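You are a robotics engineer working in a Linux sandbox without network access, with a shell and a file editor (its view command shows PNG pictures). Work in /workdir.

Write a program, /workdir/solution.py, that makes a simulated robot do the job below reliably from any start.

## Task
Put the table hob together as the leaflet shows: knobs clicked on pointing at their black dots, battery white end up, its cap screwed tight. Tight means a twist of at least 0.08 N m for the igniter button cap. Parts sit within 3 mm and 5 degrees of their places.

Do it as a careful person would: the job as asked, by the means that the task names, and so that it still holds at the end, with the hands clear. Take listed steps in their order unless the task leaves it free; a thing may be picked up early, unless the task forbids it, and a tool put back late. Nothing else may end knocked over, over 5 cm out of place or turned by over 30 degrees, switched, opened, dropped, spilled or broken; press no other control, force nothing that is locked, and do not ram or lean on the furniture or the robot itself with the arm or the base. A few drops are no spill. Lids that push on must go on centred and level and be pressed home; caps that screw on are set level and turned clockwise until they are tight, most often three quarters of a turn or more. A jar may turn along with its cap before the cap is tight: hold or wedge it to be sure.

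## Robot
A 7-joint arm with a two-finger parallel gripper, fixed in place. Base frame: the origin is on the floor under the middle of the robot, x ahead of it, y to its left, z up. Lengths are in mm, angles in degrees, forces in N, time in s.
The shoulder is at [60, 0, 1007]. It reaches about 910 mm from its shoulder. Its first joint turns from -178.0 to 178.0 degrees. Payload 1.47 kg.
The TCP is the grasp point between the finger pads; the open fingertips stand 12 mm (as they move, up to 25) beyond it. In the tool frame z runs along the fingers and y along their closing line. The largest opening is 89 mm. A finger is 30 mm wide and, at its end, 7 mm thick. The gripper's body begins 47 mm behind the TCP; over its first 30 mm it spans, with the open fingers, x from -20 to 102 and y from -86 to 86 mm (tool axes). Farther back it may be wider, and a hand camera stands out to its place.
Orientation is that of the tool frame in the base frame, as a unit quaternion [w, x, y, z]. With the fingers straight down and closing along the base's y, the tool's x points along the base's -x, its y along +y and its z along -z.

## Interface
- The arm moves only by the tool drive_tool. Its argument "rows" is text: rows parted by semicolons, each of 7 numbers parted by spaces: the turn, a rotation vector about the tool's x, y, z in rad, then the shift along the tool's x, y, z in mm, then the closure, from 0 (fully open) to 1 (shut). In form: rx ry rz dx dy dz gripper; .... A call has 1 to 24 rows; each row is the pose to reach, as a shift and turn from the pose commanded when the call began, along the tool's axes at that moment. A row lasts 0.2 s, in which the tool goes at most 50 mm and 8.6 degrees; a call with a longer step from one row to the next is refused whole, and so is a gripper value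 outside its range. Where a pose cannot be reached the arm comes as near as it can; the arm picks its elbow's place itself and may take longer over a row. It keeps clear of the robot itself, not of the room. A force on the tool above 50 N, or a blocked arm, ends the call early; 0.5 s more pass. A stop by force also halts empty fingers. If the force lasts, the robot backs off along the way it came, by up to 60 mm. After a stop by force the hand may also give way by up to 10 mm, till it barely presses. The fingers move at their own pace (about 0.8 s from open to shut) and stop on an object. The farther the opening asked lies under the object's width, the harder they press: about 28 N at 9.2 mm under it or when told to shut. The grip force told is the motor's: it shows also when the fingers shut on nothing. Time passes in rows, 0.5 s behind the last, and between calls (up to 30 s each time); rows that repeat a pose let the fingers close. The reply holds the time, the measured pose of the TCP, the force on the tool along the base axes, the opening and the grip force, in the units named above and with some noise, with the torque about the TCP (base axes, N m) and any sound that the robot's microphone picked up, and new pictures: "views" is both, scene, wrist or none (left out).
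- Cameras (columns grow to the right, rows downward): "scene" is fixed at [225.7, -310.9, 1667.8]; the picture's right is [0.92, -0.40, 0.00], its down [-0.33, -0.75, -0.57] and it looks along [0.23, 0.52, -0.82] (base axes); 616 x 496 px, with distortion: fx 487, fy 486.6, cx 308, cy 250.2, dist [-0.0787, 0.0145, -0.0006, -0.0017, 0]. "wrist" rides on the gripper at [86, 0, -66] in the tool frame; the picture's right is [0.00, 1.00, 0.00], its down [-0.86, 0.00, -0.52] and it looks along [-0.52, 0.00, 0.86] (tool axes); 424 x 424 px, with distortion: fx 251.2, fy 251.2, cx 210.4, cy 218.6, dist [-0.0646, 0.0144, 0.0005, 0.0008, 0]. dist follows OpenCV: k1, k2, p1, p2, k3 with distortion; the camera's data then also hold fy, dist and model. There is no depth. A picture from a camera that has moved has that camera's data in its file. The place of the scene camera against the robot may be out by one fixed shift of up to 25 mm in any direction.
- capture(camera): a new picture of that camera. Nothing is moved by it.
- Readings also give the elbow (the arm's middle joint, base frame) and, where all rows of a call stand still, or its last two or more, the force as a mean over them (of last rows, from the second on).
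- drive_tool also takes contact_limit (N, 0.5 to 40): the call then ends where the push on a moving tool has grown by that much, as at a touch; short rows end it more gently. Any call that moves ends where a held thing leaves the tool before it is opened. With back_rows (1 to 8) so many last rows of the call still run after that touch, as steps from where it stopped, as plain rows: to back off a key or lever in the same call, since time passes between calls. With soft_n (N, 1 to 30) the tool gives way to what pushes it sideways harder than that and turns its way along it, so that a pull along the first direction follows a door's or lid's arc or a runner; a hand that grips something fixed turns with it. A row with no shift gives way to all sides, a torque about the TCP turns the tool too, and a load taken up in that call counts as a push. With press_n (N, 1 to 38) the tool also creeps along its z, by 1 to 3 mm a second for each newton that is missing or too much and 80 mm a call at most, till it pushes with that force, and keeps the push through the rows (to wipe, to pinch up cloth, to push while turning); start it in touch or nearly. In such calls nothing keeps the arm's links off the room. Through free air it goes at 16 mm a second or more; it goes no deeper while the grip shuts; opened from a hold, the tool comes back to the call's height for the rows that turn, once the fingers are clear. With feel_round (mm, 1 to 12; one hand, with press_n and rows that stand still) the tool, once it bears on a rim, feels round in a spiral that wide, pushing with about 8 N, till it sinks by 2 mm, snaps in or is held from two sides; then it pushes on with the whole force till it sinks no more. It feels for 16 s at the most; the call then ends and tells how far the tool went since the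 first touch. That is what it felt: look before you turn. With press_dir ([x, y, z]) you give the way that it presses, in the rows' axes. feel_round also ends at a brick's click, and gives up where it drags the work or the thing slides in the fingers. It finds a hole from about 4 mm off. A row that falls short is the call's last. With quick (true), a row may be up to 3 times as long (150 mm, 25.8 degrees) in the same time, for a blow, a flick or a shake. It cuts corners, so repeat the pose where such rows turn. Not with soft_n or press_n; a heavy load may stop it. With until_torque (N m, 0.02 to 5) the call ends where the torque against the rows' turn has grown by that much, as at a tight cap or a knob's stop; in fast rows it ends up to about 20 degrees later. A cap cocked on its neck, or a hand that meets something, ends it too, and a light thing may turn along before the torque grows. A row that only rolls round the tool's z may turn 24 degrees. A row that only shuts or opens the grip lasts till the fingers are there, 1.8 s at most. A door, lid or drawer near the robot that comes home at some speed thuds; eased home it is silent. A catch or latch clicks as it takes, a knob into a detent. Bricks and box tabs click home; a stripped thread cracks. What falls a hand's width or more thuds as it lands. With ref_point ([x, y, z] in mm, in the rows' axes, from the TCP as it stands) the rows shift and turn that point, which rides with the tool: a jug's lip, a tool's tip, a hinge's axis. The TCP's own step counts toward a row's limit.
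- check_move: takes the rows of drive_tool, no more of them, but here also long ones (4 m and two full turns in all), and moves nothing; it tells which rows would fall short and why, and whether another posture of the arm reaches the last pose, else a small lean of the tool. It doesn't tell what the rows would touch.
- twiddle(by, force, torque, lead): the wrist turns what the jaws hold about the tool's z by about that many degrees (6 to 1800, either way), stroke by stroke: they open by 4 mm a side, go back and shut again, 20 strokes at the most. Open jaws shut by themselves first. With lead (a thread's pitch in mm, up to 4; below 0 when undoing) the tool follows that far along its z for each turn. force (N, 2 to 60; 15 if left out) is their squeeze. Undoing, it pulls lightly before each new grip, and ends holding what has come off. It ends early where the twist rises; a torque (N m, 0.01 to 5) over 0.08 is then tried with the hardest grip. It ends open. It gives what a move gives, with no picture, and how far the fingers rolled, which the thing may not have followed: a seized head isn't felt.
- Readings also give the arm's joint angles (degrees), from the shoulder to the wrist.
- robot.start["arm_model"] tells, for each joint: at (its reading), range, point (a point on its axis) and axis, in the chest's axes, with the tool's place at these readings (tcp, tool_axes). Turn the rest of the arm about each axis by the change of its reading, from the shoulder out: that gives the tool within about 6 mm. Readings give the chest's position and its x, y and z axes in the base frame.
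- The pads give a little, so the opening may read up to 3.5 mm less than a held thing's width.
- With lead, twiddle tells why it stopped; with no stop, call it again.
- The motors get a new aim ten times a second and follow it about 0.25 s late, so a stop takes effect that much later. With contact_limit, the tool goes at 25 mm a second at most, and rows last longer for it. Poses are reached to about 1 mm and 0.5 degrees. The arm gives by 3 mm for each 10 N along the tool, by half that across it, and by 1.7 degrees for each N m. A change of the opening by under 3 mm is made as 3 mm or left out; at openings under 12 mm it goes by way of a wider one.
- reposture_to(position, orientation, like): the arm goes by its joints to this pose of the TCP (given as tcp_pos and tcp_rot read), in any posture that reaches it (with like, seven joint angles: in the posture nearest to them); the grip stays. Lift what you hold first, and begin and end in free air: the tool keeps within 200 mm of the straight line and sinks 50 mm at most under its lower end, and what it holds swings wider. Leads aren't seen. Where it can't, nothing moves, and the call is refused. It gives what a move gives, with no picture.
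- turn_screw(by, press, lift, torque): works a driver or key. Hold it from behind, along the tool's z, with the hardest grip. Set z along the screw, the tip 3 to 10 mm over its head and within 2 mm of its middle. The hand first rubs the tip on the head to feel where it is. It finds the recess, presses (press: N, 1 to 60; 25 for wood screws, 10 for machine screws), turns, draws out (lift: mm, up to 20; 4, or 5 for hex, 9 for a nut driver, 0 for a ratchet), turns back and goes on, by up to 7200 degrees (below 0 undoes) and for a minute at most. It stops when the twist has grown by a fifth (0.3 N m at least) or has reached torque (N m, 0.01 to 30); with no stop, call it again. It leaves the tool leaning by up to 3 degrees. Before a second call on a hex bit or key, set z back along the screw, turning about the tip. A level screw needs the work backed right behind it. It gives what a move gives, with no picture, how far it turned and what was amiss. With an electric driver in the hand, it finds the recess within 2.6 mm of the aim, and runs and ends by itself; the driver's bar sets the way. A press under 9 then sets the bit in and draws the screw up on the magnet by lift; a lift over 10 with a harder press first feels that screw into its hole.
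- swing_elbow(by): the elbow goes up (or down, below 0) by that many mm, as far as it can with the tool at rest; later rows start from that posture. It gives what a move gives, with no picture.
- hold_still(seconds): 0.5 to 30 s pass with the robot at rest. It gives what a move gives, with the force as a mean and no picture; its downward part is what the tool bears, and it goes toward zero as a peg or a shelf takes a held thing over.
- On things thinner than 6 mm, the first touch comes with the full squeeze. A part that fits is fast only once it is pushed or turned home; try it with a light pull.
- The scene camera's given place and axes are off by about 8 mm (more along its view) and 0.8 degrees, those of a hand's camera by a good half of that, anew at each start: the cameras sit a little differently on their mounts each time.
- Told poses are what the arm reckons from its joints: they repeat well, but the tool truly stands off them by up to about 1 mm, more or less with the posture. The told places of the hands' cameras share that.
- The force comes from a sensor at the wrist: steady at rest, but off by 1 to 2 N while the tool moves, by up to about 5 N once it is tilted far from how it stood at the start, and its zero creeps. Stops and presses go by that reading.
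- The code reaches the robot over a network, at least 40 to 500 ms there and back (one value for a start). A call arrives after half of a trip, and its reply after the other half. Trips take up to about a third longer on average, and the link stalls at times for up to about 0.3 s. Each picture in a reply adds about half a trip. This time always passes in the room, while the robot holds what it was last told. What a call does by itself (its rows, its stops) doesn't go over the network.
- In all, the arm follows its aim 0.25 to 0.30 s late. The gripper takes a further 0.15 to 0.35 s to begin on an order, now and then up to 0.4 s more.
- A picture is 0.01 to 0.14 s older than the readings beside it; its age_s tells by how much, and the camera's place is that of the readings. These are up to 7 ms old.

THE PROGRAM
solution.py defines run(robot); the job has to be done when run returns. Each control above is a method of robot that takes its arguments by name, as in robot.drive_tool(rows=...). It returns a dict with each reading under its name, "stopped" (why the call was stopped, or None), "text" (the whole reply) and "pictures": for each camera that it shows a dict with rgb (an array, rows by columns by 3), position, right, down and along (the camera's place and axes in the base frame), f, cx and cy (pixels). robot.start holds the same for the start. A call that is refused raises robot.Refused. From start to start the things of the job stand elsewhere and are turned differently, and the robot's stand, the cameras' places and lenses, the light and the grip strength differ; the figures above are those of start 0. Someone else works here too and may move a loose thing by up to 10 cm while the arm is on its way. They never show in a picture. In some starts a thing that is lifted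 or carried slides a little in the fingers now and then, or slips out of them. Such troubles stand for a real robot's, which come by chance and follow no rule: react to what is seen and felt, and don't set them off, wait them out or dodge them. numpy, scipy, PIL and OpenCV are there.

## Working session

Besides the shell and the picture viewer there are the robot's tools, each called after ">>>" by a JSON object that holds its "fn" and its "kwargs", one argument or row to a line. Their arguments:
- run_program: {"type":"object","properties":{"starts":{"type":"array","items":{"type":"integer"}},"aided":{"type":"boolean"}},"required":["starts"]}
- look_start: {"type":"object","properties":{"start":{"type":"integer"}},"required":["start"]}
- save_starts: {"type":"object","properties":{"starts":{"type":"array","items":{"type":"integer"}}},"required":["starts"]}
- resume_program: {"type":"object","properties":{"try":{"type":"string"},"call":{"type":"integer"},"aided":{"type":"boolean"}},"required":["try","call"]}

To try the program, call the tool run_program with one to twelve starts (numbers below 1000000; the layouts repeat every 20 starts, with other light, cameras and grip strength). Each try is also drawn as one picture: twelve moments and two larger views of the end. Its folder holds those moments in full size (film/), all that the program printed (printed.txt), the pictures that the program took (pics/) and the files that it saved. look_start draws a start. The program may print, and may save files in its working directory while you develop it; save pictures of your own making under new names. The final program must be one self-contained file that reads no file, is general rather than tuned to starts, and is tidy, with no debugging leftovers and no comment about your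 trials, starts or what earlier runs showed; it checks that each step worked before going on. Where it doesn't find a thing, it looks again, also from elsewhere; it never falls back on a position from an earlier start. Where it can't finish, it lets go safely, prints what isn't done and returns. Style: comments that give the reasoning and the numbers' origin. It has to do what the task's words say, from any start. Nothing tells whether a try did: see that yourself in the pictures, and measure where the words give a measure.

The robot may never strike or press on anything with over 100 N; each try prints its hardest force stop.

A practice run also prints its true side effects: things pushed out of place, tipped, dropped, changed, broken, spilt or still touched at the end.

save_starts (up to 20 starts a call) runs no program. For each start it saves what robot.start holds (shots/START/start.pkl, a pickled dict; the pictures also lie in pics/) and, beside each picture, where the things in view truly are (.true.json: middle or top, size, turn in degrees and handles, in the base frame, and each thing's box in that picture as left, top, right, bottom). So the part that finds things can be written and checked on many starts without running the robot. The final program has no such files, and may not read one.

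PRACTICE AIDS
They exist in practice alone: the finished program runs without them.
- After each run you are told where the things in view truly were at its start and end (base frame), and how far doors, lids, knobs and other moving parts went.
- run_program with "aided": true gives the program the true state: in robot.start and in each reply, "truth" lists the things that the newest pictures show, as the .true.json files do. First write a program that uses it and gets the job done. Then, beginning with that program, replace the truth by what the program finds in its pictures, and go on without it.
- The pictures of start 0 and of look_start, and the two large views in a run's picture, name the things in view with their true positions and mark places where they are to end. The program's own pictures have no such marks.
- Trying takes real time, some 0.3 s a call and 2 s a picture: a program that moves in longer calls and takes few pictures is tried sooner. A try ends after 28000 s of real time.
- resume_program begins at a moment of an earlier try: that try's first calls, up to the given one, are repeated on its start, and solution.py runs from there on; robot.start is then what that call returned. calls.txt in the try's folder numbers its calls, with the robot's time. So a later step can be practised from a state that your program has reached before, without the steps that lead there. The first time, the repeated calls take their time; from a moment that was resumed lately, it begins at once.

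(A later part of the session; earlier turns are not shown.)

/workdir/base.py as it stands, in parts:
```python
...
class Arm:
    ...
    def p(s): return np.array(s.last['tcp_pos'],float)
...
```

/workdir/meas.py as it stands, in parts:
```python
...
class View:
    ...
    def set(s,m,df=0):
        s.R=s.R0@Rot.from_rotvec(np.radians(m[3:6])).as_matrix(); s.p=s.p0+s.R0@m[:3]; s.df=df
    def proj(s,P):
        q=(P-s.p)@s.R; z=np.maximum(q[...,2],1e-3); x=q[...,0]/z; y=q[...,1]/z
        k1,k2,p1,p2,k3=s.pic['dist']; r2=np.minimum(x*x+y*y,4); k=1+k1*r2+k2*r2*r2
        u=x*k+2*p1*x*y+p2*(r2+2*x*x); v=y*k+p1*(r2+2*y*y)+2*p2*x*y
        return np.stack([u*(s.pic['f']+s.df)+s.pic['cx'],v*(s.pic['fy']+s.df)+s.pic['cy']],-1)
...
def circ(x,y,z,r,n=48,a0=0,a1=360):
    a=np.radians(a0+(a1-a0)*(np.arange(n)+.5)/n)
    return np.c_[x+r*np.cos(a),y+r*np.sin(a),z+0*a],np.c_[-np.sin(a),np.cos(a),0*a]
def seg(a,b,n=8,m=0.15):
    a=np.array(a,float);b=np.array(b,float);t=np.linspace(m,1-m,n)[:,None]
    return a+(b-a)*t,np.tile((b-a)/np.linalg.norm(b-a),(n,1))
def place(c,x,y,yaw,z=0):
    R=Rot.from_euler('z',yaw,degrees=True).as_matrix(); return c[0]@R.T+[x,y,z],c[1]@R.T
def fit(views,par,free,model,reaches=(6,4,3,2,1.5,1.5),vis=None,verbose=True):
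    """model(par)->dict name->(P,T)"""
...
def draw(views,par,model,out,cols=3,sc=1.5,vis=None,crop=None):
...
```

```bash
cd /workdir; cat > t2.py <<'E'
from meas import *
R='runs/004_start4/'
views=[View(f) for f in sorted(glob.glob(R+'b[ls]_*.pkl'))+[R+k+'.pkl' for k in 'st_180_0 st_180_70 st_90_0 st_90_70 st_270_0 hs_90_0'.split()]+['runs/003_start4/hob_top.pkl']]
par=dict(tx=0,ty=0,tz=0,rx=0,ry=0,rz=0,X=555,Y=0,yaw=-90,z=794,kx=38,ky=-80,dy=-54,dr=4.5,bx=90,by=25,zb=808,rL=36,rS=29,rb=13,zc=802,rc=36,pL=31,pS=24,zp=828,zs=812,rw=12,zw=808,wx=140,wy=-80,zws=795,rws=7)
def model(p):
    C={}
    for s,k in ((-1,'L'),(1,'S')):
        C['dot'+k]=circ(s*p['kx'],p['dy'],p['z'],p['dr'],16)
        C['top'+k]=circ(s*p['bx'],p['by'],p['zb'],p['r'+k])
        C['bore'+k]=circ(s*p['bx'],p['by'],p['zb'],p['rb'],24)
    return {k:place(c,p['X'],p['Y'],p['yaw']) for k,c in C.items()}
# coarse from clicks
pts=[('st_180_0',(150,218),0),('st_180_70',(122,53),0),('st_90_0',(181,312),0),('st_90_70',(168,206),0),('bl_90_0',(404,179),0),('st_180_0',(305,220),1),('st_180_70',(326,53),1),('st_90_0',(168,195),1),('bs_270_0',(45,182),1),
('bl_180_0',(217,285),2),('bl_180_70',(215,143),2),('bl_90_0',(233,283),2),('bl_90_70',(233,137),2),('bs_180_0',(237,284),3),('bs_180_70',(241,143),3),('bs_270_0',(216,286),3),('bs_270_70',(211,145),3),('hob_top',((1452-933)/2,385/2),0),('hob_top',((1326-933)/2,384/2),1)]
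V={v.name:v for v in views}
def res(x):
    for v in views: v.set(x[:6])
    P=x[6:].reshape(4,3)
    return np.concatenate([V[n].proj(P[i])-(np.array(uv)/1.1-.05) for n,uv,i in pts]+[x[3:6]*1])
r=least_squares(res,np.r_[np.zeros(6),501,38,794,501,-38,794,580,90,808,580,-90,808]); print(r.x.round(1),np.abs(r.fun).mean())
par.update(zip('tx ty tz rx ry rz'.split(),r.x[:6])); par['z']=r.x[8]; par['zb']=r.x[14]
par=fit(views,par,'tx ty tz rx ry rz X Y yaw z kx dy dr bx zb rL rS rb'.split(),model)
pickle.dump(par,open('par_hob.pkl','wb'))
draw(views,par,model,'a',cols=5,sc=0.9)
E
python3 t2.py
```

```text
[ 2.900e+00  5.800e+00 -9.600e+00  5.000e-01  3.000e-01 -2.000e-01
  5.017e+02  3.770e+01  8.061e+02  5.016e+02 -3.860e+01  8.063e+02
  5.809e+02  8.860e+01  8.191e+02  5.802e+02 -9.130e+01  8.165e+02] 0.2821122106647876
{'tx': 2.8, 'ty': 2.55, 'tz': -7.04, 'rx': -0.08, 'ry': 0.34, 'rz': -0.3, 'X': 555.29, 'Y': -0.63, 'yaw': -90.1, 'z': 802.68, 'kx': 37.98, 'dy': -53.7, 'dr': 4.49, 'bx': 90.13, 'zb': 815.38, 'rL': 33.85, 'rS': 26.89, 'rb': 11.6}
{'dotL': (0.26, 158), 'topL': (0.28, 231), 'boreL': (0.36, 126), 'dotS': (0.16, 146), 'topS': (0.35, 280), 'boreS': (0.41, 135)}
bl_180_0:0.18 bl_180_70:0.19 bl_90_0:0.41 bl_90_70:0.29 bs_180_0:0.25 bs_180_70:0.27 bs_270_0:0.37 bs_270_70:0.15 st_180_0:0.23 st_180_70:0.15 st_90_0:0.28 st_90_70:0.75 st_270_0:0.35 hs_90_0:0.13 hob_top:0.40
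```

View /workdir/v/a.png

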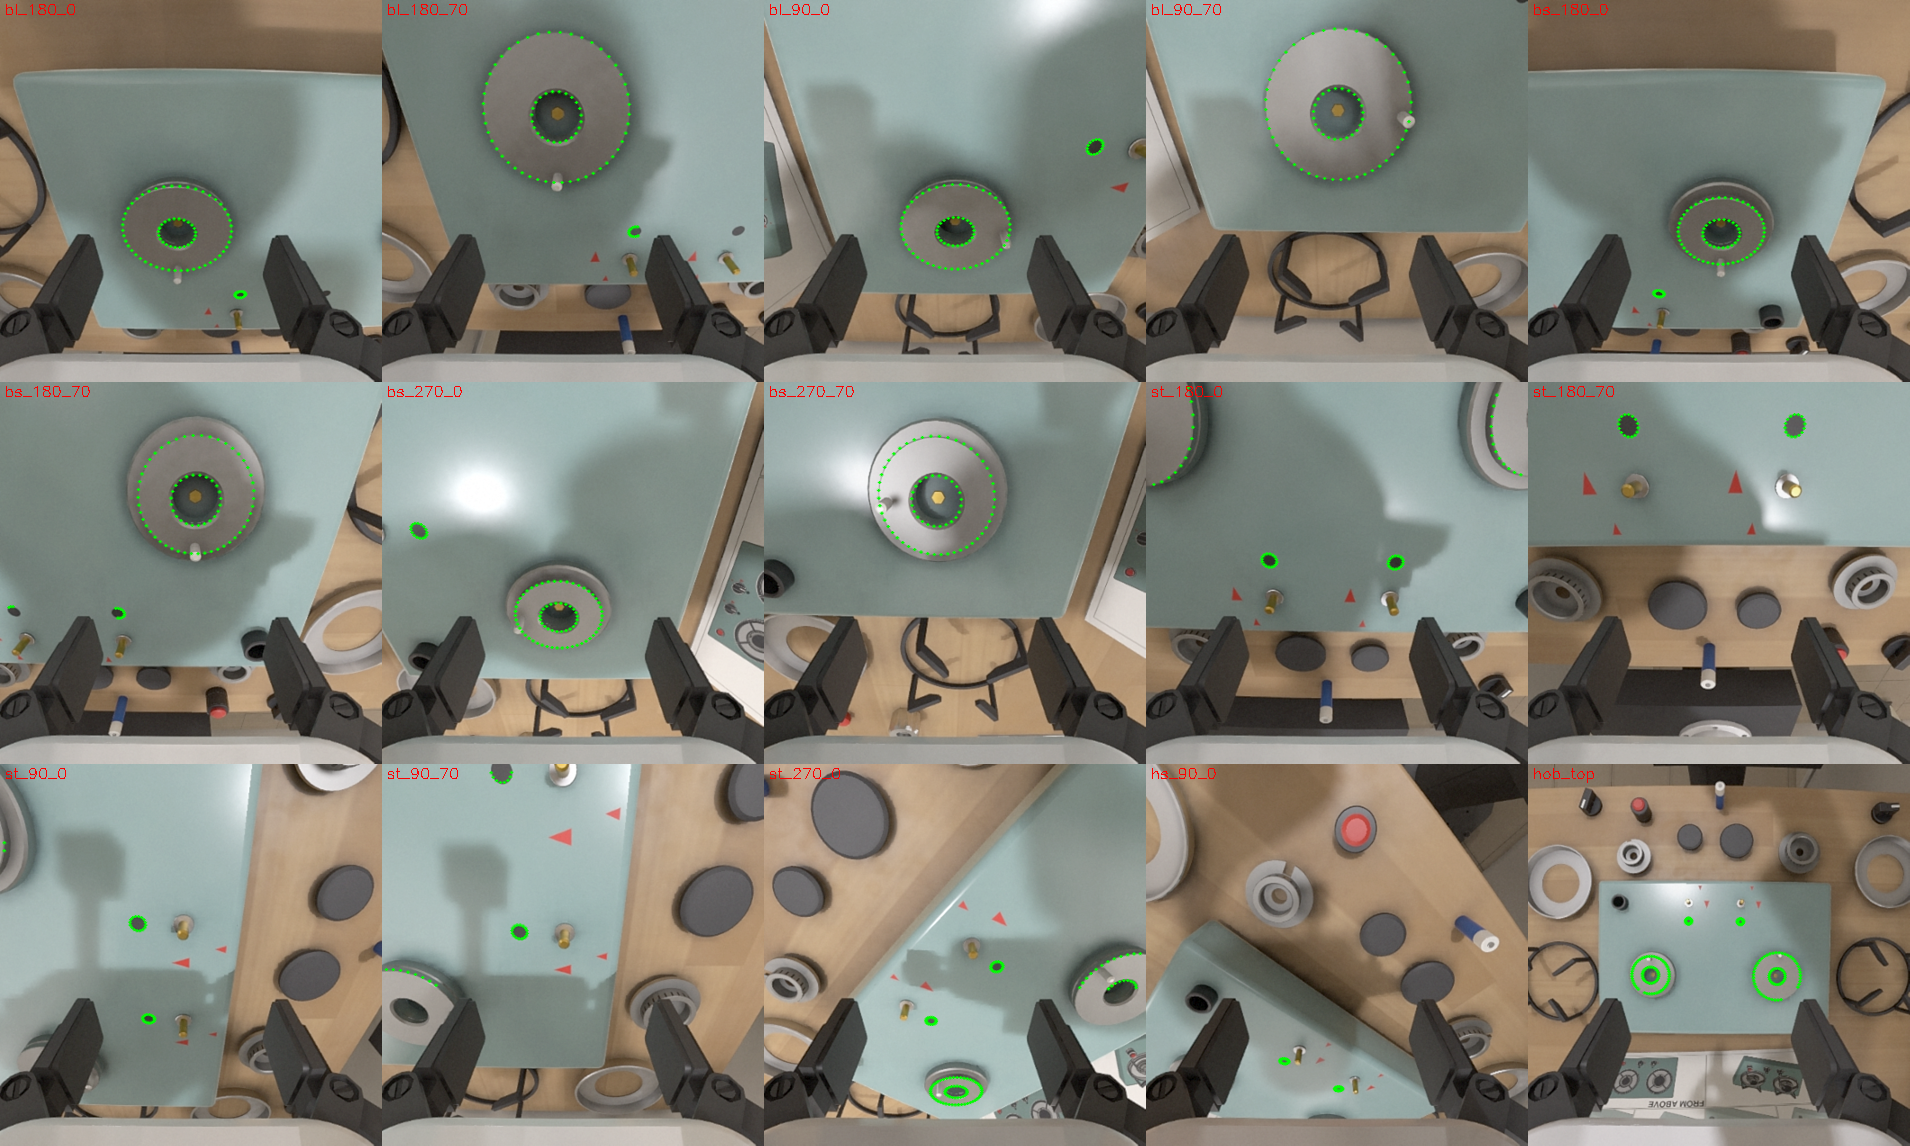

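```bash
cd /workdir; cat > base.py <<'E'
import numpy as np, cv2, pickle, json
from scipy.spatial.transform import Rotation as Rot
CAM_P=np.array([86.,0,-66]); 
def down(yaw, pitch=0, roll=0):
    return Rot.from_euler('ZYX',[yaw,-pitch,roll],degrees=True).as_matrix()@np.diag([-1.,1,-1])
class Arm:
    def __init__(s,robot):
        s.r=robot; s.last=robot.start; s.g=0.; s.n=0; s.yaw=0; s.sync(first=True)
    def sync(s,first=False):
        y=s.R[:,1]; a=np.degrees(np.arctan2(-y[0],y[1]))
        if first:
            az=np.degrees(np.arctan2(s.p[1],s.p[0]-60)); j=s.last['joint angles']; s.yaw=az+180-j[6]
        s.yaw=a+360*round((s.yaw-a)/360)
    @property
    def p(s): return np.array(s.last['tcp_pos'],float)
    @property
    def R(s):
        w,x,y,z=s.last['tcp_rot']; return Rot.from_quat([x,y,z,w]).as_matrix()
    def drive(s,rows,**k):
        t=';'.join(' '.join(f'{v:.5f}' for v in r) for r in rows)
        s.last=s.r.drive_tool(rows=t,**k); return s.last
    def move(s,p,yaw=None,pitch=0,g=None,step=45,roll=0,**k):
        if g is not None: s.g=g
        if yaw is None: yaw=s.yaw
        p=np.array(p,float)
        for _ in range(6):
            R0=s.R; p0=s.p; y0=s.yaw
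            _,b,c=Rot.from_matrix(R0@np.diag([-1.,1,-1])).as_euler('ZYX',degrees=True)
            e0=np.array([y0,-b,c]); e1=np.array([yaw,pitch,roll])
            n=int(max(1,np.ceil(np.linalg.norm(p-p0)/step),np.ceil(np.linalg.norm(e1-e0)/8)))
            m=min(n,20)
            s.drive([[*Rot.from_matrix(R0.T@down(*(e0+(e1-e0)*i/n))).as_rotvec(),*(R0.T@(p-p0)*i/n),s.g] for i in range(1,m+1)],**k)
            s.yaw=y0+(yaw-y0)*m/n; s.sync()
            if s.last['stopped']: print('STOP',s.last['stopped']); break
            if n<=20: break
        if np.linalg.norm(s.p-p)>3 and not s.last['stopped']: print('SHORT',p,s.p,yaw,s.yaw,s.last['joint angles'])
        return s.last
    def snap(s,name,cam='wrist'):
        r=s.r.capture(camera=cam)
        pic=r['pictures'][cam]
        pickle.dump(dict(pic=pic,truth=r.get('truth'),tcp=s.p,R=s.R,j=s.last.get('joint angles'),w=s.last['gripper_width']),open(f'{name}.pkl','wb'))
        return pic
    def pose(s,target,dist,yaw,pitch=0):
        R=down(yaw,pitch); al=R@np.array([-0.515,0,0.857])
        return np.array(target,float)-al*dist-R@CAM_P
    def look(s,target,dist,yaw,pitch=0,**k):
        s.move(s.pose(target,dist,yaw,pitch),yaw,pitch,**k)
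E
cat base.py > solution.py; cat >> solution.py <<'E'
def run(robot):
    a=Arm(robot); print(a.yaw)
    a.move([450,0,1000],180); 
    print(robot.capture(camera='wrist')['text'])
    T={}
    for t in robot.start['truth']: T.setdefault(t['name'],[]).append(t)
    def views(name,c,zs,specs):
        for yaw,pitch,dist in specs:
            p=a.pose(c,dist,yaw,pitch)
            if p[2]<zs: p=a.pose(c,dist+(zs-p[2])/np.cos(np.radians(31+pitch)),yaw,pitch)
            a.move([a.p[0],a.p[1],max(a.p[2],880)])
            a.move([p[0],p[1],max(p[2],880)],yaw,pitch); a.move(p,yaw,pitch); a.move(p,yaw,pitch); a.snap(f'{name}_{yaw}_{pitch}')
    views('hob',[530,0,803],850,[(180,0,220),(90,0,220),(270,0,220),(180,-30,250),(90,20,250),(270,20,250),(45,-20,250),(315,-20,250)])
    views('bh',[475,-140,803],850,[(180,0,120),(90,0,120),(270,0,120),(180,-30,150),(90,20,140),(45,10,140)])
    views('st',[475,0,803],850,[(270,-10,130),(90,20,140),(270,20,140)])
    views('bs',[580,-90,810],860,[(90,25,140),(270,25,140)])
    for n,k in [('large burner head','hl'),('small burner head','hs'),('large burner cap','cl'),('small burner cap','cs'),('hob knob','kn'),('battery','ba'),('igniter button cap','ig'),('drip dish','di'),('pan support','ps')]:
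        t=T[n][-1]
        d=190 if k in('di','ps') else 130
        views(k,t['centre'],830,[(270,-25,d),(270,10,d),(90,10,d),(90,-10,d)])
E
```

```text
(no output)
```

>>> {"fn": "run_program", "kwargs": {
  "starts": [4],
  "aided": true
}}

```text
start 4: the program ran to its end; ended at 406 s after 305 calls; force stops 0; side effects: none; picture: runs/005_start4/film.png
truly, at the start (base frame, mm): drip dish middle [402.0, 304.0, 747.0], turned 178.0 degrees; large burner head middle [374.0, 143.0, 753.0], turned -124.0 degrees; large burner cap middle [355.0, 35.0, 747.0], turned 119.0 degrees; pan support middle [587.0, 287.0, 767.0], turned -100.0 degrees; drip dish middle [426.0, -275.0, 747.0], turned -176.0 degrees; small burner head middle [384.0, -139.0, 753.0], turned -72.0 degrees; small burner cap middle [349.0, -44.0, 747.0], turned 170.0 degrees; pan support middle [600.0, -275.0, 767.0], turned 170.0 degrees; battery middle [289.0, 6.0, 765.0], turned 90.0 degrees; hob knob middle [294.0, 297.0, 752.0], turned 5.0 degrees; hob knob middle [288.0, -221.0, 752.0], turned -108.0 degrees; igniter button cap middle [305.0, -127.0, 756.0], turned -57.0 degrees; table hob middle [555.0, 0.0, 784.0], turned -90.0 degrees; leaflet middle [817.0, -10.0, 873.0], turned -88.0 degrees; tap knob middle [520.0, -425.0, 755.0], turned 180.0 degrees; red index cap middle [420.0, -430.0, 748.0], turned 180.0 degrees
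truly, at the end (base frame, mm): drip dish middle [402.0, 304.0, 747.0], turned 178.0 degrees; large burner head middle [374.0, 143.0, 753.0], turned -124.0 degrees; large burner cap middle [355.0, 35.0, 747.0], turned 119.0 degrees; drip dish middle [426.0, -275.0, 747.0], turned -176.0 degrees; small burner head middle [384.0, -139.0, 753.0], turned -72.0 degrees; small burner cap middle [349.0, -44.0, 747.0], turned 170.0 degrees; pan support middle [600.0, -275.0, 767.0], turned 170.0 degrees; battery middle [289.0, 6.0, 765.0], turned 90.0 degrees; hob knob middle [288.0, -221.0, 752.0], turned -108.0 degrees; igniter button cap middle [305.0, -127.0, 756.0], turned -57.0 degrees; tap knob middle [520.0, -425.0, 755.0], turned 180.0 degrees; red index cap middle [420.0, -430.0, 748.0], turned 180.0 degrees; valve shroud middle [510.0, -520.0, 761.0], turned 180.0 degrees; table hob middle [555.0, 0.0, 784.0], turned -90.0 degrees; tap knob middle [335.0, -410.0, 755.0], turned 180.0 degrees; tap valve middle [410.0, -520.0, 762.0], turned 180.0 degrees
0.0
taken
```

```bash
cd /workdir; cat > t3.py <<'E'
from meas import *
R='runs/004_start4/'; R5='runs/005_start4/'
views=[View(f) for f in sorted(glob.glob(R+'b[ls]_*.pkl'))+[R+k+'.pkl' for k in 'st_180_0 st_180_70 st_90_0 st_90_70 st_270_0 hs_90_0'.split()]+['runs/003_start4/hob_top.pkl']+sorted(glob.glob(R5+'hob*.pkl')+glob.glob(R5+'b[hs]*.pkl')+glob.glob(R5+'st*.pkl'))]
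par=pickle.load(open('par_hob.pkl','rb')); par['df']=0
def model(p):
    C={}
    for s,k in ((-1,'L'),(1,'S')):
        C['dot'+k]=circ(s*p['kx'],p['dy'],p['z'],p['dr'],16)
        C['top'+k]=circ(s*p['bx'],p['by'],p['zb'],p['r'+k])
    return {k:place(c,p['X'],p['Y'],p['yaw']) for k,c in C.items()}
par=fit(views,par,'tx ty tz rx ry rz X Y yaw z kx dy dr bx zb rL rS'.split(),model,reaches=(4,3,2,2))
pickle.dump(par,open('par_hob2.pkl','wb'))
fit(views,dict(par),'df tx ty tz rx ry rz X Y yaw z kx dy dr bx zb rL rS'.split(),model,reaches=(2,2))
# ortho picture of the top
v=[v for v in views if v.name=='hob_180_0'][0]
draw([v for v in views if v.name[:2] in('bh',) or v.name in('bs_90_25','bs_270_25')],par,model,'a',cols=4,sc=1.1)
E
python3 t3.py
```

```text
{'tx': 2.33, 'ty': 3.1, 'tz': -7.46, 'rx': 0.07, 'ry': 0.53, 'rz': -0.24, 'X': 555.31, 'Y': -0.49, 'yaw': -90.09, 'z': 802.97, 'kx': 38.02, 'dy': -53.7, 'dr': 4.45, 'bx': 90.04, 'zb': 816.21, 'rL': 33.83, 'rS': 26.72}
{'dotL': (0.19, 378), 'topL': (0.28, 717), 'dotS': (0.19, 429), 'topS': (0.38, 861)}
bl_180_0:0.16 bl_180_70:0.26 bl_90_0:0.30 bl_90_70:0.23 bs_180_0:0.34 bs_180_70:0.43 bs_270_0:0.26 bs_270_70:0.44 st_180_0:0.19 st_180_70:0.30 st_90_0:0.14 st_90_70:0.37 st_270_0:0.36 hs_90_0:0.38 hob_top:0.55 bh_180_-30:0.17 bh_180_0:0.18 bh_270_0:0.31 bh_45_10:0.52 bh_90_0:0.30 bh_90_20:0.21 bs_270_25:0.16 bs_90_25:0.35 hob_180_-30:0.37 hob_180_0:0.21 hob_270_0:0.19 hob_270_20:0.57 hob_315_-20:0.20 hob_45_-20:0.18 hob_90_0:0.23 hob_90_20:0.19 st_270_-10:0.21 st_270_20:0.28 st_90_20:0.11
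{'df': 0.34, 'tx': 2.33, 'ty': 3.07, 'tz': -7.63, 'rx': 0.06, 'ry': 0.53, 'rz': -0.24, 'X': 555.32, 'Y': -0.49, 'yaw': -90.09, 'z': 802.94, 'kx': 38.02, 'dy': -53.7, 'dr': 4.45, 'bx': 90.03, 'zb': 816.17, 'rL': 33.83, 'rS': 26.71}
{'dotL': (0.2, 378), 'topL': (0.27, 717), 'dotS': (0.2, 429), 'topS': (0.4, 860)}
bl_180_0:0.18 bl_180_70:0.22 bl_90_0:0.32 bl_90_70:0.24 bs_180_0:0.33 bs_180_70:0.44 bs_270_0:0.28 bs_270_70:0.44 st_180_0:0.18 st_180_70:0.30 st_90_0:0.12 st_90_70:0.38 st_270_0:0.36 hs_90_0:0.42 hob_top:0.53 bh_180_-30:0.19 bh_180_0:0.14 bh_270_0:0.31 bh_45_10:0.49 bh_90_0:0.28 bh_90_20:0.22 bs_270_25:0.21 bs_90_25:0.35 hob_180_-30:0.36 hob_180_0:0.22 hob_270_0:0.19 hob_270_20:0.54 hob_315_-20:0.19 hob_45_-20:0.19 hob_90_0:0.21 hob_90_20:0.18 st_270_-10:0.21 st_270_20:0.26 st_90_20:0.09
```

View /workdir/v/a.png

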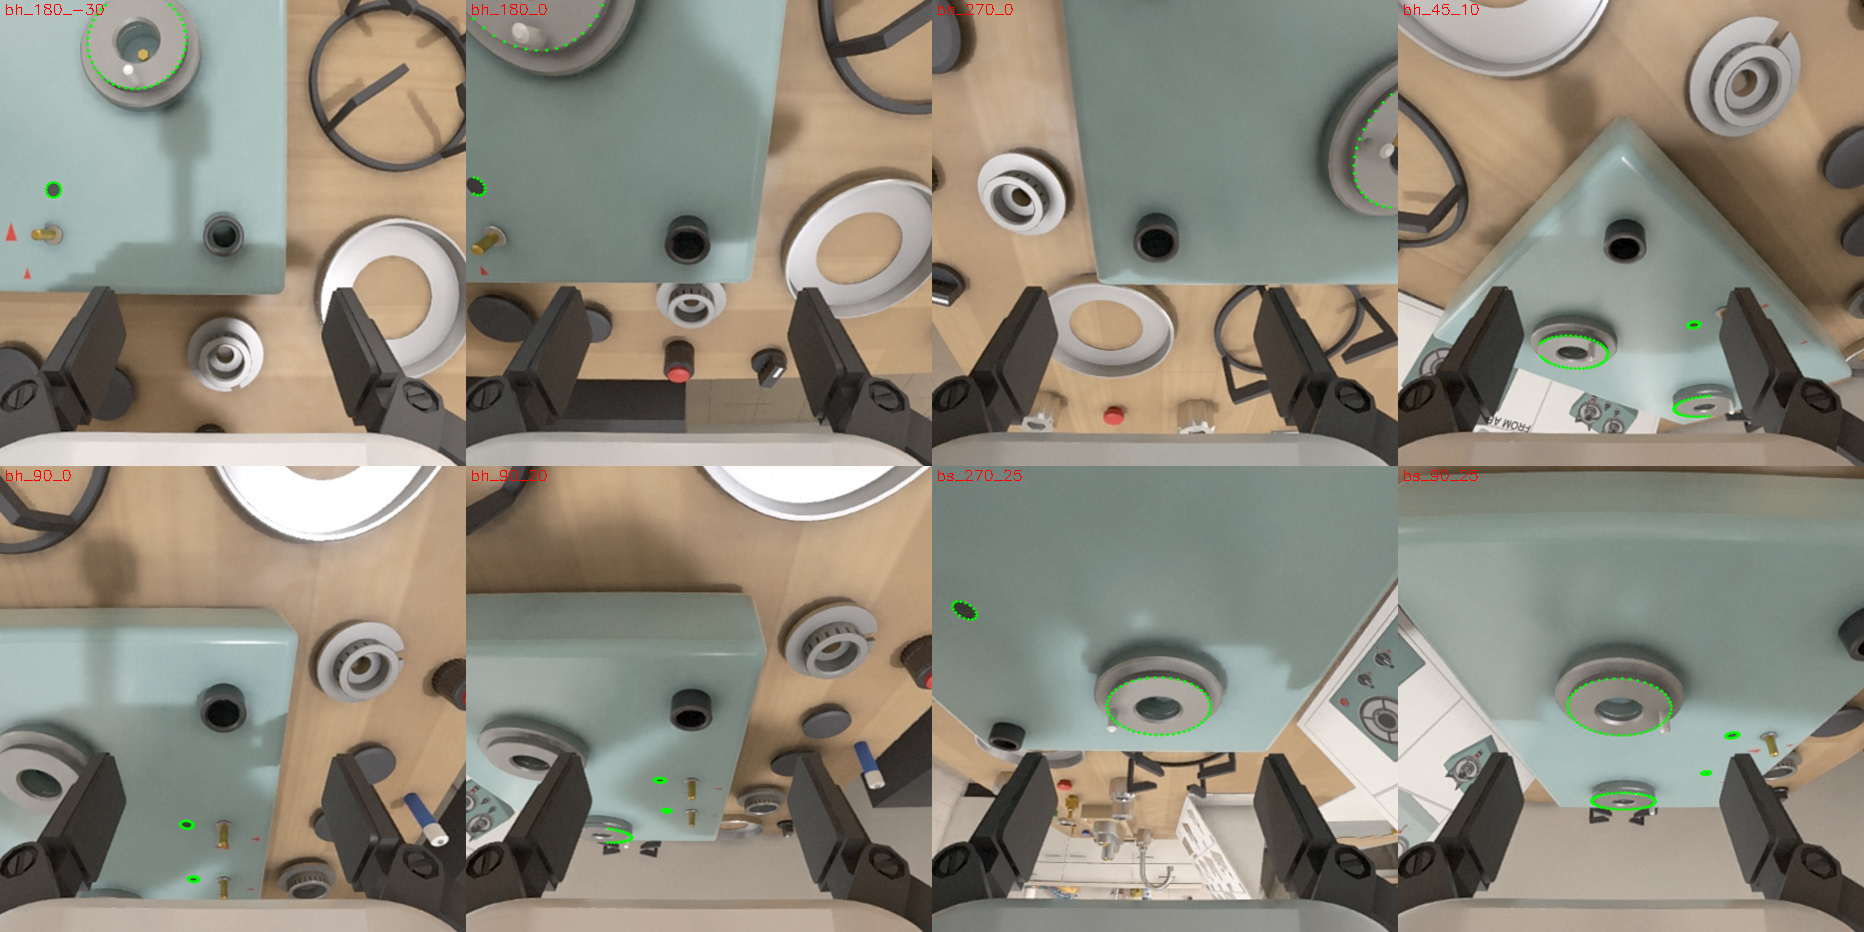

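```bash
cd /workdir; cat > t4.py <<'E'
from meas import *
R='runs/004_start4/'; R5='runs/005_start4/'
views=[View(f) for f in sorted(glob.glob(R+'b[ls]_*.pkl'))+[R+k+'.pkl' for k in 'st_180_0 st_180_70 st_90_0 st_90_70 st_270_0 hs_90_0'.split()]+['runs/003_start4/hob_top.pkl']+sorted(glob.glob(R5+'hob*.pkl')+glob.glob(R5+'b[hs]*.pkl')+glob.glob(R5+'st*.pkl'))]
par=pickle.load(open('par_hob2.pkl','rb'))
par.update(ky=-79.7,ax=-26,ay=-80,ah=5.5,aw=3.2,cx=-17,cy=-103,ch=3.2,cw=2,rs=3,zs=820,rws=6,zws=805,pL=30,pS=23,rp=2.2,zp=829,wx=140,wy=-80,rw=11,zw=815,ri=8,rc=35.5,zc=809,hx=175,hy=115,zh=801,rb=11.6,zbb=815)
def tri(x,y,h,w,z):
    a,b,c=(x-w,y-h,z),(x+w,y-h,z),(x,y+h,z)
    s=[seg(a,b,3,.25),seg(b,c,4,.25),seg(c,a,4,.25)]
    return np.vstack([k[0] for k in s]),np.vstack([k[1] for k in s])
def model(p):
    C={}
    for s,k in ((-1,'L'),(1,'S')):
        C['dot'+k]=circ(s*p['kx'],p['dy'],p['z'],p['dr'],16)
        C['top'+k]=circ(s*p['bx'],p['by'],p['zb'],p['r'+k])
        C['tri'+k]=tri(s*p['kx']+p['ax'],p['ay'],p['ah'],p['aw'],p['z'])
        C['trs'+k]=tri(s*p['kx']+p['cx'],p['cy'],p['ch'],p['cw'],p['z'])
        C['stem'+k]=circ(s*p['kx'],p['ky'],p['zs'],p['rs'],12)
        C['wash'+k]=circ(s*p['kx'],p['ky'],p['zws'],p['rws'],16)
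        C['pin'+k]=circ(s*p['bx'],p['by']-p['p'+k],p['zp'],p['rp'],10)
        C['bore'+k]=circ(s*p['bx'],p['by'],p['zbb'],p['rb'],24)
    C['col']=circ(p['bx'],p['by'],p['zc'],p['rc'])
    C['well']=circ(p['wx'],p['wy'],p['zw'],p['rw'],24)
    C['welli']=circ(p['wx'],p['wy'],p['zw']-1,p['ri'],24)
    return {k:place(c,p['X'],p['Y'],p['yaw']) for k,c in C.items()}
def vis(k,P,T,v,p):
    n=np.c_[T[:,1],-T[:,0],0*T[:,0]]; d=P-v.p; d/=np.linalg.norm(d,axis=1)[:,None]; c=(n*d).sum(1)
    if k[:4] in('stem','pinL','pinS') or k=='well': return c>0.0
    if k[:4]=='wash': return (c<0.3)
    if k[:4]=='bore' or k=='welli': return c<0.1
    if k=='col': return c<0.3
    return np.ones(len(P),bool)
par=fit(views,par,'ky ax ay ah aw cx cy ch cw rs zs rws zws pL pS rp zp wx wy rw zw ri rc zc rb zbb'.split(),model,reaches=(4,3,2,2,1.5),vis=vis)
pickle.dump(par,open('par_hob3.pkl','wb'))
draw([v for v in views if v.name in('bs_90_25','bs_270_70','st_180_70','st_90_20','bh_90_0','bs_180_0')],par,model,'a',cols=3,sc=1.5,vis=vis)
E
python3 t4.py
```

```text
{'ky': -80.05, 'ax': -26.08, 'ay': -78.03, 'ah': 5.73, 'aw': 3.54, 'cx': -16.12, 'cy': -102.22, 'ch': 3.97, 'cw': 2.35, 'rs': 2.93, 'zs': 817.5, 'rws': 5.83, 'zws': 804.03, 'pL': 30.03, 'pS': 23.09, 'rp': 2.31, 'zp': 827.61, 'wx': 137.96, 'wy': -79.82, 'rw': 10.35, 'zw': 814.87, 'ri': 8.01, 'rc': 33.62, 'zc': 809.84, 'rb': 13.04, 'zbb': 816.84}
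{'dotL': (0.19, 378), 'topL': (0.28, 713), 'triL': (0.2, 237), 'trsL': (0.2, 216), 'stemL': (0.34, 128), 'washL': (0.38, 259), 'pinL': (0.3, 87), 'boreL': (0.23, 194), 'dotS': (0.2, 429), 'topS': (0.38, 855), 'triS': (0.19, 226), 'trsS': (0.2, 248), 'stemS': (0.3, 134), 'washS': (0.34, 269), 'pinS': (0.33, 99), 'boreS': (0.29, 215), 'col': (0.51, 571), 'well': (0.65, 189), 'welli': (0.4, 210)}
bl_180_0:0.18 bl_180_70:0.22 bl_90_0:0.24 bl_90_70:0.26 bs_180_0:0.40 bs_180_70:0.48 bs_270_0:0.23 bs_270_70:0.43 st_180_0:0.18 st_180_70:0.27 st_90_0:0.13 st_90_70:0.34 st_270_0:0.37 hs_90_0:0.32 hob_top:0.51 bh_180_-30:0.27 bh_180_0:0.24 bh_270_0:0.34 bh_45_10:0.51 bh_90_0:0.35 bh_90_20:0.44 bs_270_25:0.26 bs_90_25:0.35 hob_180_-30:0.37 hob_180_0:0.22 hob_270_0:0.22 hob_270_20:0.58 hob_315_-20:0.18 hob_45_-20:0.22 hob_90_0:0.29 hob_90_20:0.22 st_270_-10:0.19 st_270_20:0.31 st_90_20:0.16
```

View /workdir/v/a.png

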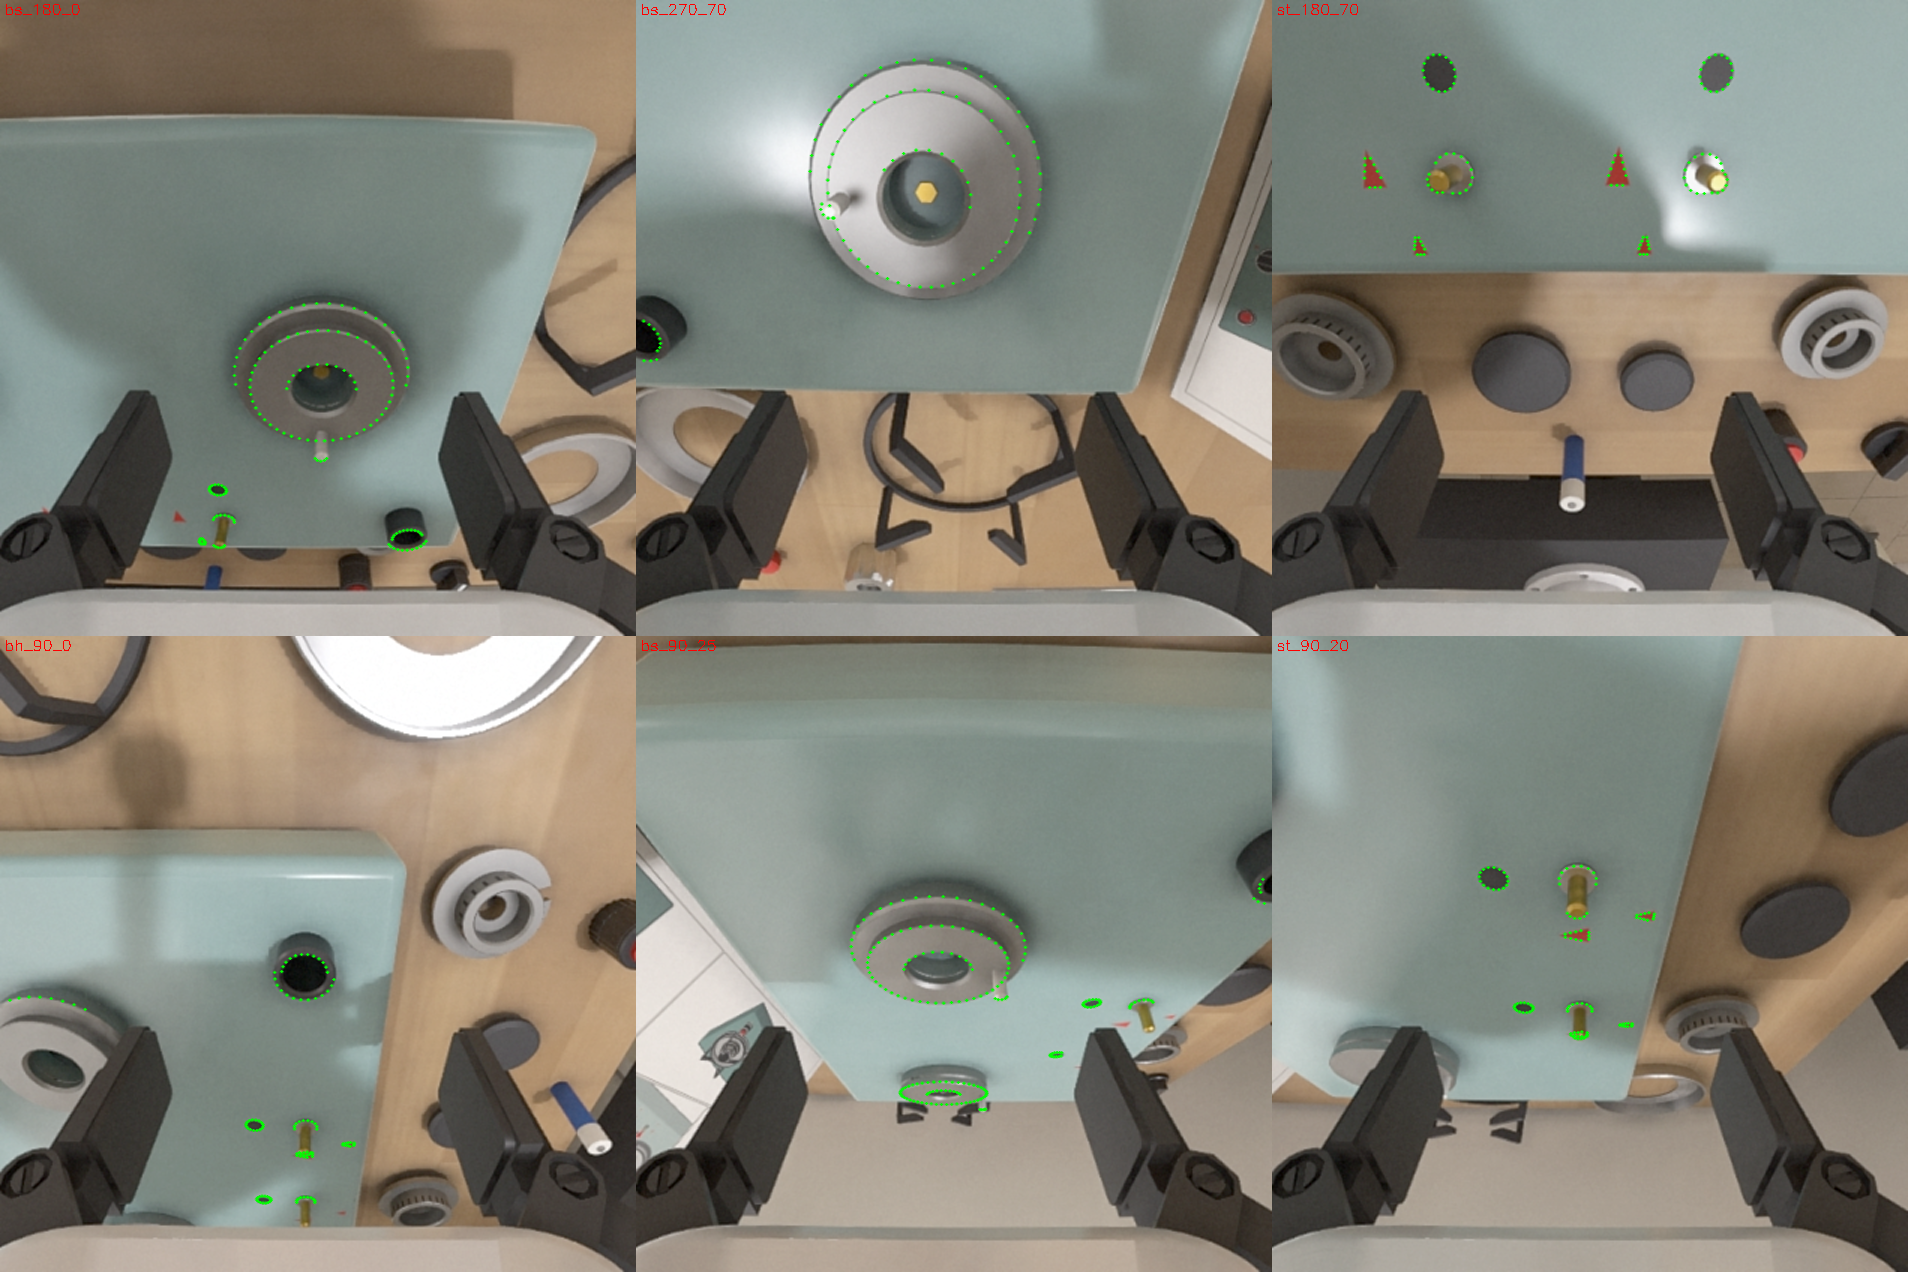

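```bash
cd /workdir; cat > t5.py <<'E'
from meas import *
import sys
R='runs/004_start4/'; R5='runs/005_start4/'
P0=pickle.load(open('par_hob3.pkl','rb')); M={k:P0[k] for k in 'tx ty tz rx ry rz'.split()}
def load(k,extra=()):
    return [View(f) for f in sorted(glob.glob(R5+k+'_*.pkl'))+sorted(glob.glob(R+k+'_270*.pkl'))+[R+e+'.pkl' for e in extra]]
def facing(P,T,v):
    n=np.c_[T[:,1],-T[:,0],0*T[:,0]]; d=P-v.p; d/=np.linalg.norm(d,axis=1)[:,None]; return (n*d).sum(1)
def pl(C,p): return {k:place(c,p['X'],p['Y'],p['yaw'],740) for k,c in C.items()}
which=sys.argv[1]
if which in('hl','hs'):
    L=which=='hl'; views=load(which,['hl_90_0','hl_90_70'] if L else [])
    par=dict(M,X=374 if L else 384,Y=143 if L else -139,yaw=-124 if L else -72,rf=36 if L else 29,zf=14,ro=25.5 if L else 18.5,zo=26,ri=20.5 if L else 13.5,nw=4,rh=6,zh=15)
    def model(p):
        return pl(dict(fl=circ(0,0,p['zf'],p['rf'],48,-75,255),co=circ(0,0,p['zo'],p['ro']),ci=circ(0,0,p['zo'],p['ri']),hole=circ(0,0,p['zh'],p['rh'],16),
          n1=seg((p['nw'],-p['rf']+.5,p['zf']),(p['nw'],-p['rf']+8,p['zf']),6),n2=seg((-p['nw'],-p['rf']+.5,p['zf']),(-p['nw'],-p['rf']+8,p['zf']),6)),p)
    def vis(k,P,T,v,p):
        if k in('fl','n1','n2'):
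            t=(740+p['zo']-P[:,2])/(v.p[2]-P[:,2]); Q=P+(v.p-P)*t[:,None]; return np.hypot(Q[:,0]-p['X'],Q[:,1]-p['Y'])>p['ro']+1
        if k=='hole':
            t=(740+p['zo']-P[:,2])/(v.p[2]-P[:,2]); Q=P+(v.p-P)*t[:,None]; return np.hypot(Q[:,0]-p['X'],Q[:,1]-p['Y'])<p['ri']-2
        if k=='ci': return facing(P,T,v)<0.1
        return np.ones(len(P),bool)
    par=fit(views,par,'X Y yaw rf zf ro zo ri nw rh zh'.split(),model,vis=vis); crop=200
if which in('cl','cs'):
    L=which=='cl'; views=load(which)
    par=dict(M,X=355 if L else 349,Y=35 if L else -44,yaw=0,r=29 if L else 22,z=11,rb=29 if L else 22,zb=7)
    def model(p): return pl(dict(far=circ(0,0,p['z'],p['r']),near=circ(0,0,p['zb'],p['rb'])),p)
    def vis(k,P,T,v,p): return facing(P,T,v)>0.05 if k=='far' else facing(P,T,v)<-0.15
    par=fit(views,par,'X Y r z rb zb'.split(),model,vis=vis); crop=200
if which=='ig':
    views=load(which,['ig_90_0','ig_90_70'])
    par=dict(M,X=305,Y=-127,yaw=0,r=14.5,z=28,rr=10,zr=31,rb=14,zb=0)
    def model(p): return pl(dict(far=circ(0,0,p['z'],p['r']),red=circ(0,0,p['zr'],p['rr']),near=circ(0,0,p['zb'],p['rb'])),p)
    def vis(k,P,T,v,p): return facing(P,T,v)>0.0 if k!='near' else facing(P,T,v)<-0.2
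    par=fit(views,par,'X Y r z rb zb rr zr'.split(),model,vis=vis); crop=120
if which=='ba':
    views=load(which)
    par=dict(M,X=289,Y=6,yaw=0,r=7,z=49,zm=36,zb=0,rn=2.6,zn=50)
    def model(p): return pl(dict(far=circ(0,0,p['z'],p['r'],24),mid=circ(0,0,p['zm'],p['r'],24),near=circ(0,0,p['zb'],p['r'],24),nub=circ(0,0,p['zn'],p['rn'],12)),p)
    def vis(k,P,T,v,p): return facing(P,T,v)>0.0 if k in('far','nub') else facing(P,T,v)<-0.15
    par=fit(views,par,'X Y r z zm zb rn zn'.split(),model,vis=vis); crop=120
if which=='di':
    views=load(which,['di_90_0','di_90_70'])
    par=dict(M,X=426,Y=-275,yaw=0,r=64,z=15,rh=35,zh=1,ri=62,rb=60,zb=2)
    def model(p): return pl(dict(far=circ(0,0,p['z'],p['r']),hole=circ(0,0,p['zh'],p['rh']),inn=circ(0,0,p['z'],p['ri']),bot=circ(0,0,p['zb'],p['rb'])),p)
    def vis(k,P,T,v,p): return facing(P,T,v)>0.05 if k!='hole' else np.ones(len(P),bool)
    par=fit(views,par,'X Y r z rh zh ri rb zb'.split(),model,vis=vis,reaches=(4,3,2,1.5,1)); crop=300
if which=='kn':
    views=load(which)
    par=dict(M,X=288,Y=-221,yaw=-108,r=18,zd=4,zb=0,hw=6.5,hl=18,z=23,sw=1.6,s0=4,s1=17.5,zs=23)
    def model(p):
        w,l,z=p['hw'],p['hl'],p['z']; sw,s0,s1,zs=p['sw'],p['s0'],p['s1'],p['zs']
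        cat=lambda *s:(np.vstack([k[0] for k in s]),np.vstack([k[1] for k in s]))
        return pl(dict(near=circ(0,0,p['zb'],p['r']),far=cat(circ(0,0,p['zd'],p['r'],16,-50,50),circ(0,0,p['zd'],p['r'],16,130,230)),
          bar=cat(seg((w,-l,z),(w,l,z),12),seg((w,l,z),(-w,l,z),6),seg((-w,l,z),(-w,-l,z),12),seg((-w,-l,z),(w,-l,z),6)),
          st=cat(seg((sw,s0,zs),(sw,s1,zs),8),seg((-sw,s0,zs),(-sw,s1,zs),8),seg((-sw,s0,zs),(sw,s0,zs),2,.35),seg((-sw,s1,zs),(sw,s1,zs),2,.35))),p)
    def vis(k,P,T,v,p):
        f=facing(P,T,v)
        if k=='near': return f<-.2
        if k=='far': return (f>0)&(f<.12)
        if k=='bar': return f>0
        return np.ones(len(P),bool)
    par=fit(views,par,'X Y yaw r zb hw hl z sw s0 s1 zs'.split(),model,vis=vis); crop=120
draw(views[:6],par,model,which,cols=6,sc=310/crop,vis=vis,crop=crop)
E
for k in hl hs cl cs ig ba di kn; do echo $k; python3 t5.py $k; done; python3 -c "
import cv2,numpy as np
I=[cv2.imread(f'v/{k}.png') for k in 'hl hs cl ig ba di kn'.split()]
w=min(i.shape[1] for i in I); cv2.imwrite('v/a.png',np.vstack([i[:,:w] for i in I]))"
```

```text
hl
{'X': 374.5, 'Y': 143.18, 'yaw': -123.68, 'rf': 35.99, 'zf': 13.62, 'ro': 25.72, 'zo': 26.23, 'ri': 21.01, 'nw': 3.65, 'rh': 6.76, 'zh': 13.63}
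{'fl': (0.17, 317), 'co': (0.31, 382), 'ci': (0.22, 159), 'hole': (0.18, 128), 'n1': (0.18, 37), 'n2': (0.11, 31)}
hl_270_-25:0.25 hl_270_10:0.12 hl_90_-10:0.23 hl_90_10:0.28 hl_270_0:0.28 hl_270_70:0.16 hl_90_0:0.26 hl_90_70:0.22
hs
{'X': 383.8, 'Y': -139.69, 'yaw': -72.61, 'rf': 29.01, 'zf': 13.48, 'ro': 18.64, 'zo': 26.31, 'ri': 13.98, 'nw': 3.69, 'rh': 6.79, 'zh': 13.45}
{'fl': (0.28, 249), 'co': (0.34, 286), 'ci': (0.31, 141), 'hole': (0.19, 73), 'n1': (0.17, 30), 'n2': (0.13, 35)}
hs_270_-25:0.16 hs_270_10:0.33 hs_90_-10:0.30 hs_90_10:0.38 hs_270_0:0.22 hs_270_70:0.36
cl
{'X': 355.33, 'Y': 35.04, 'r': 28.96, 'z': 11.43, 'rb': 29.41, 'zb': 12.25}
{'far': (0.18, 202), 'near': (0.15, 54)}
cl_270_-25:0.09 cl_270_10:0.16 cl_90_-10:0.34 cl_90_10:0.15 cl_270_0:0.23 cl_270_70:0.29
cs
{'X': 349.66, 'Y': -44.34, 'r': 22.19, 'z': 10.87, 'rb': 23.09, 'zb': 12.78}
{'far': (0.19, 114), 'near': (0.15, 42)}
cs_270_-25:0.24 cs_270_10:0.18 cs_90_-10:0.22 cs_90_10:0.14
ig
{'X': 305.03, 'Y': -127.14, 'r': 15.03, 'z': 26.22, 'rb': 14.62, 'zb': 1.04, 'rr': 10.09, 'zr': 30.36}
{'far': (0.29, 248), 'red': (0.18, 229), 'near': (0.16, 71)}
ig_270_-25:0.31 ig_270_10:0.25 ig_90_-10:0.15 ig_90_10:0.16 ig_270_0:0.16 ig_270_70:0.71 ig_90_0:0.14 ig_90_70:0.21
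ba
{'X': 288.88, 'Y': 5.88, 'r': 7.11, 'z': 49.11, 'zm': 36.52, 'zb': 1.23, 'rn': 2.26, 'zn': 50.97}
{'far': (0.19, 80), 'mid': (0.18, 38), 'near': (0.15, 36), 'nub': (0.31, 37)}
ba_270_-25:0.14 ba_270_10:0.16 ba_90_-10:0.41 ba_90_10:0.16 ba_270_0:0.13 ba_270_70:0.37
di
{'X': 425.66, 'Y': -275.05, 'r': 63.15, 'z': 15.34, 'rh': 34.87, 'zh': 2.8, 'ri': 60.98, 'rb': 59.19, 'zb': 2.35}
{'far': (0.21, 264), 'hole': (0.19, 384), 'inn': (0.22, 236), 'bot': (0.23, 220)}
di_270_-25:0.20 di_270_10:0.34 di_90_-10:0.14 di_90_10:0.21 di_270_0:0.33 di_270_70:0.19 di_90_0:0.16 di_90_70:0.18
kn
{'X': 287.39, 'Y': -220.79, 'yaw': -108.27, 'r': 19.02, 'zb': 1.87, 'hw': 7.29, 'hl': 17.83, 'z': 21.97, 'sw': 1.8, 's0': 2.95, 's1': 17.19, 'zs': 23.69}
{'near': (0.14, 53), 'far': (0.22, 32), 'bar': (0.2, 117), 'st': (0.14, 120)}
kn_270_-25:0.23 kn_270_10:0.22 kn_90_-10:0.15 kn_90_10:0.11 kn_270_0:0.14 kn_270_70:0.22
```

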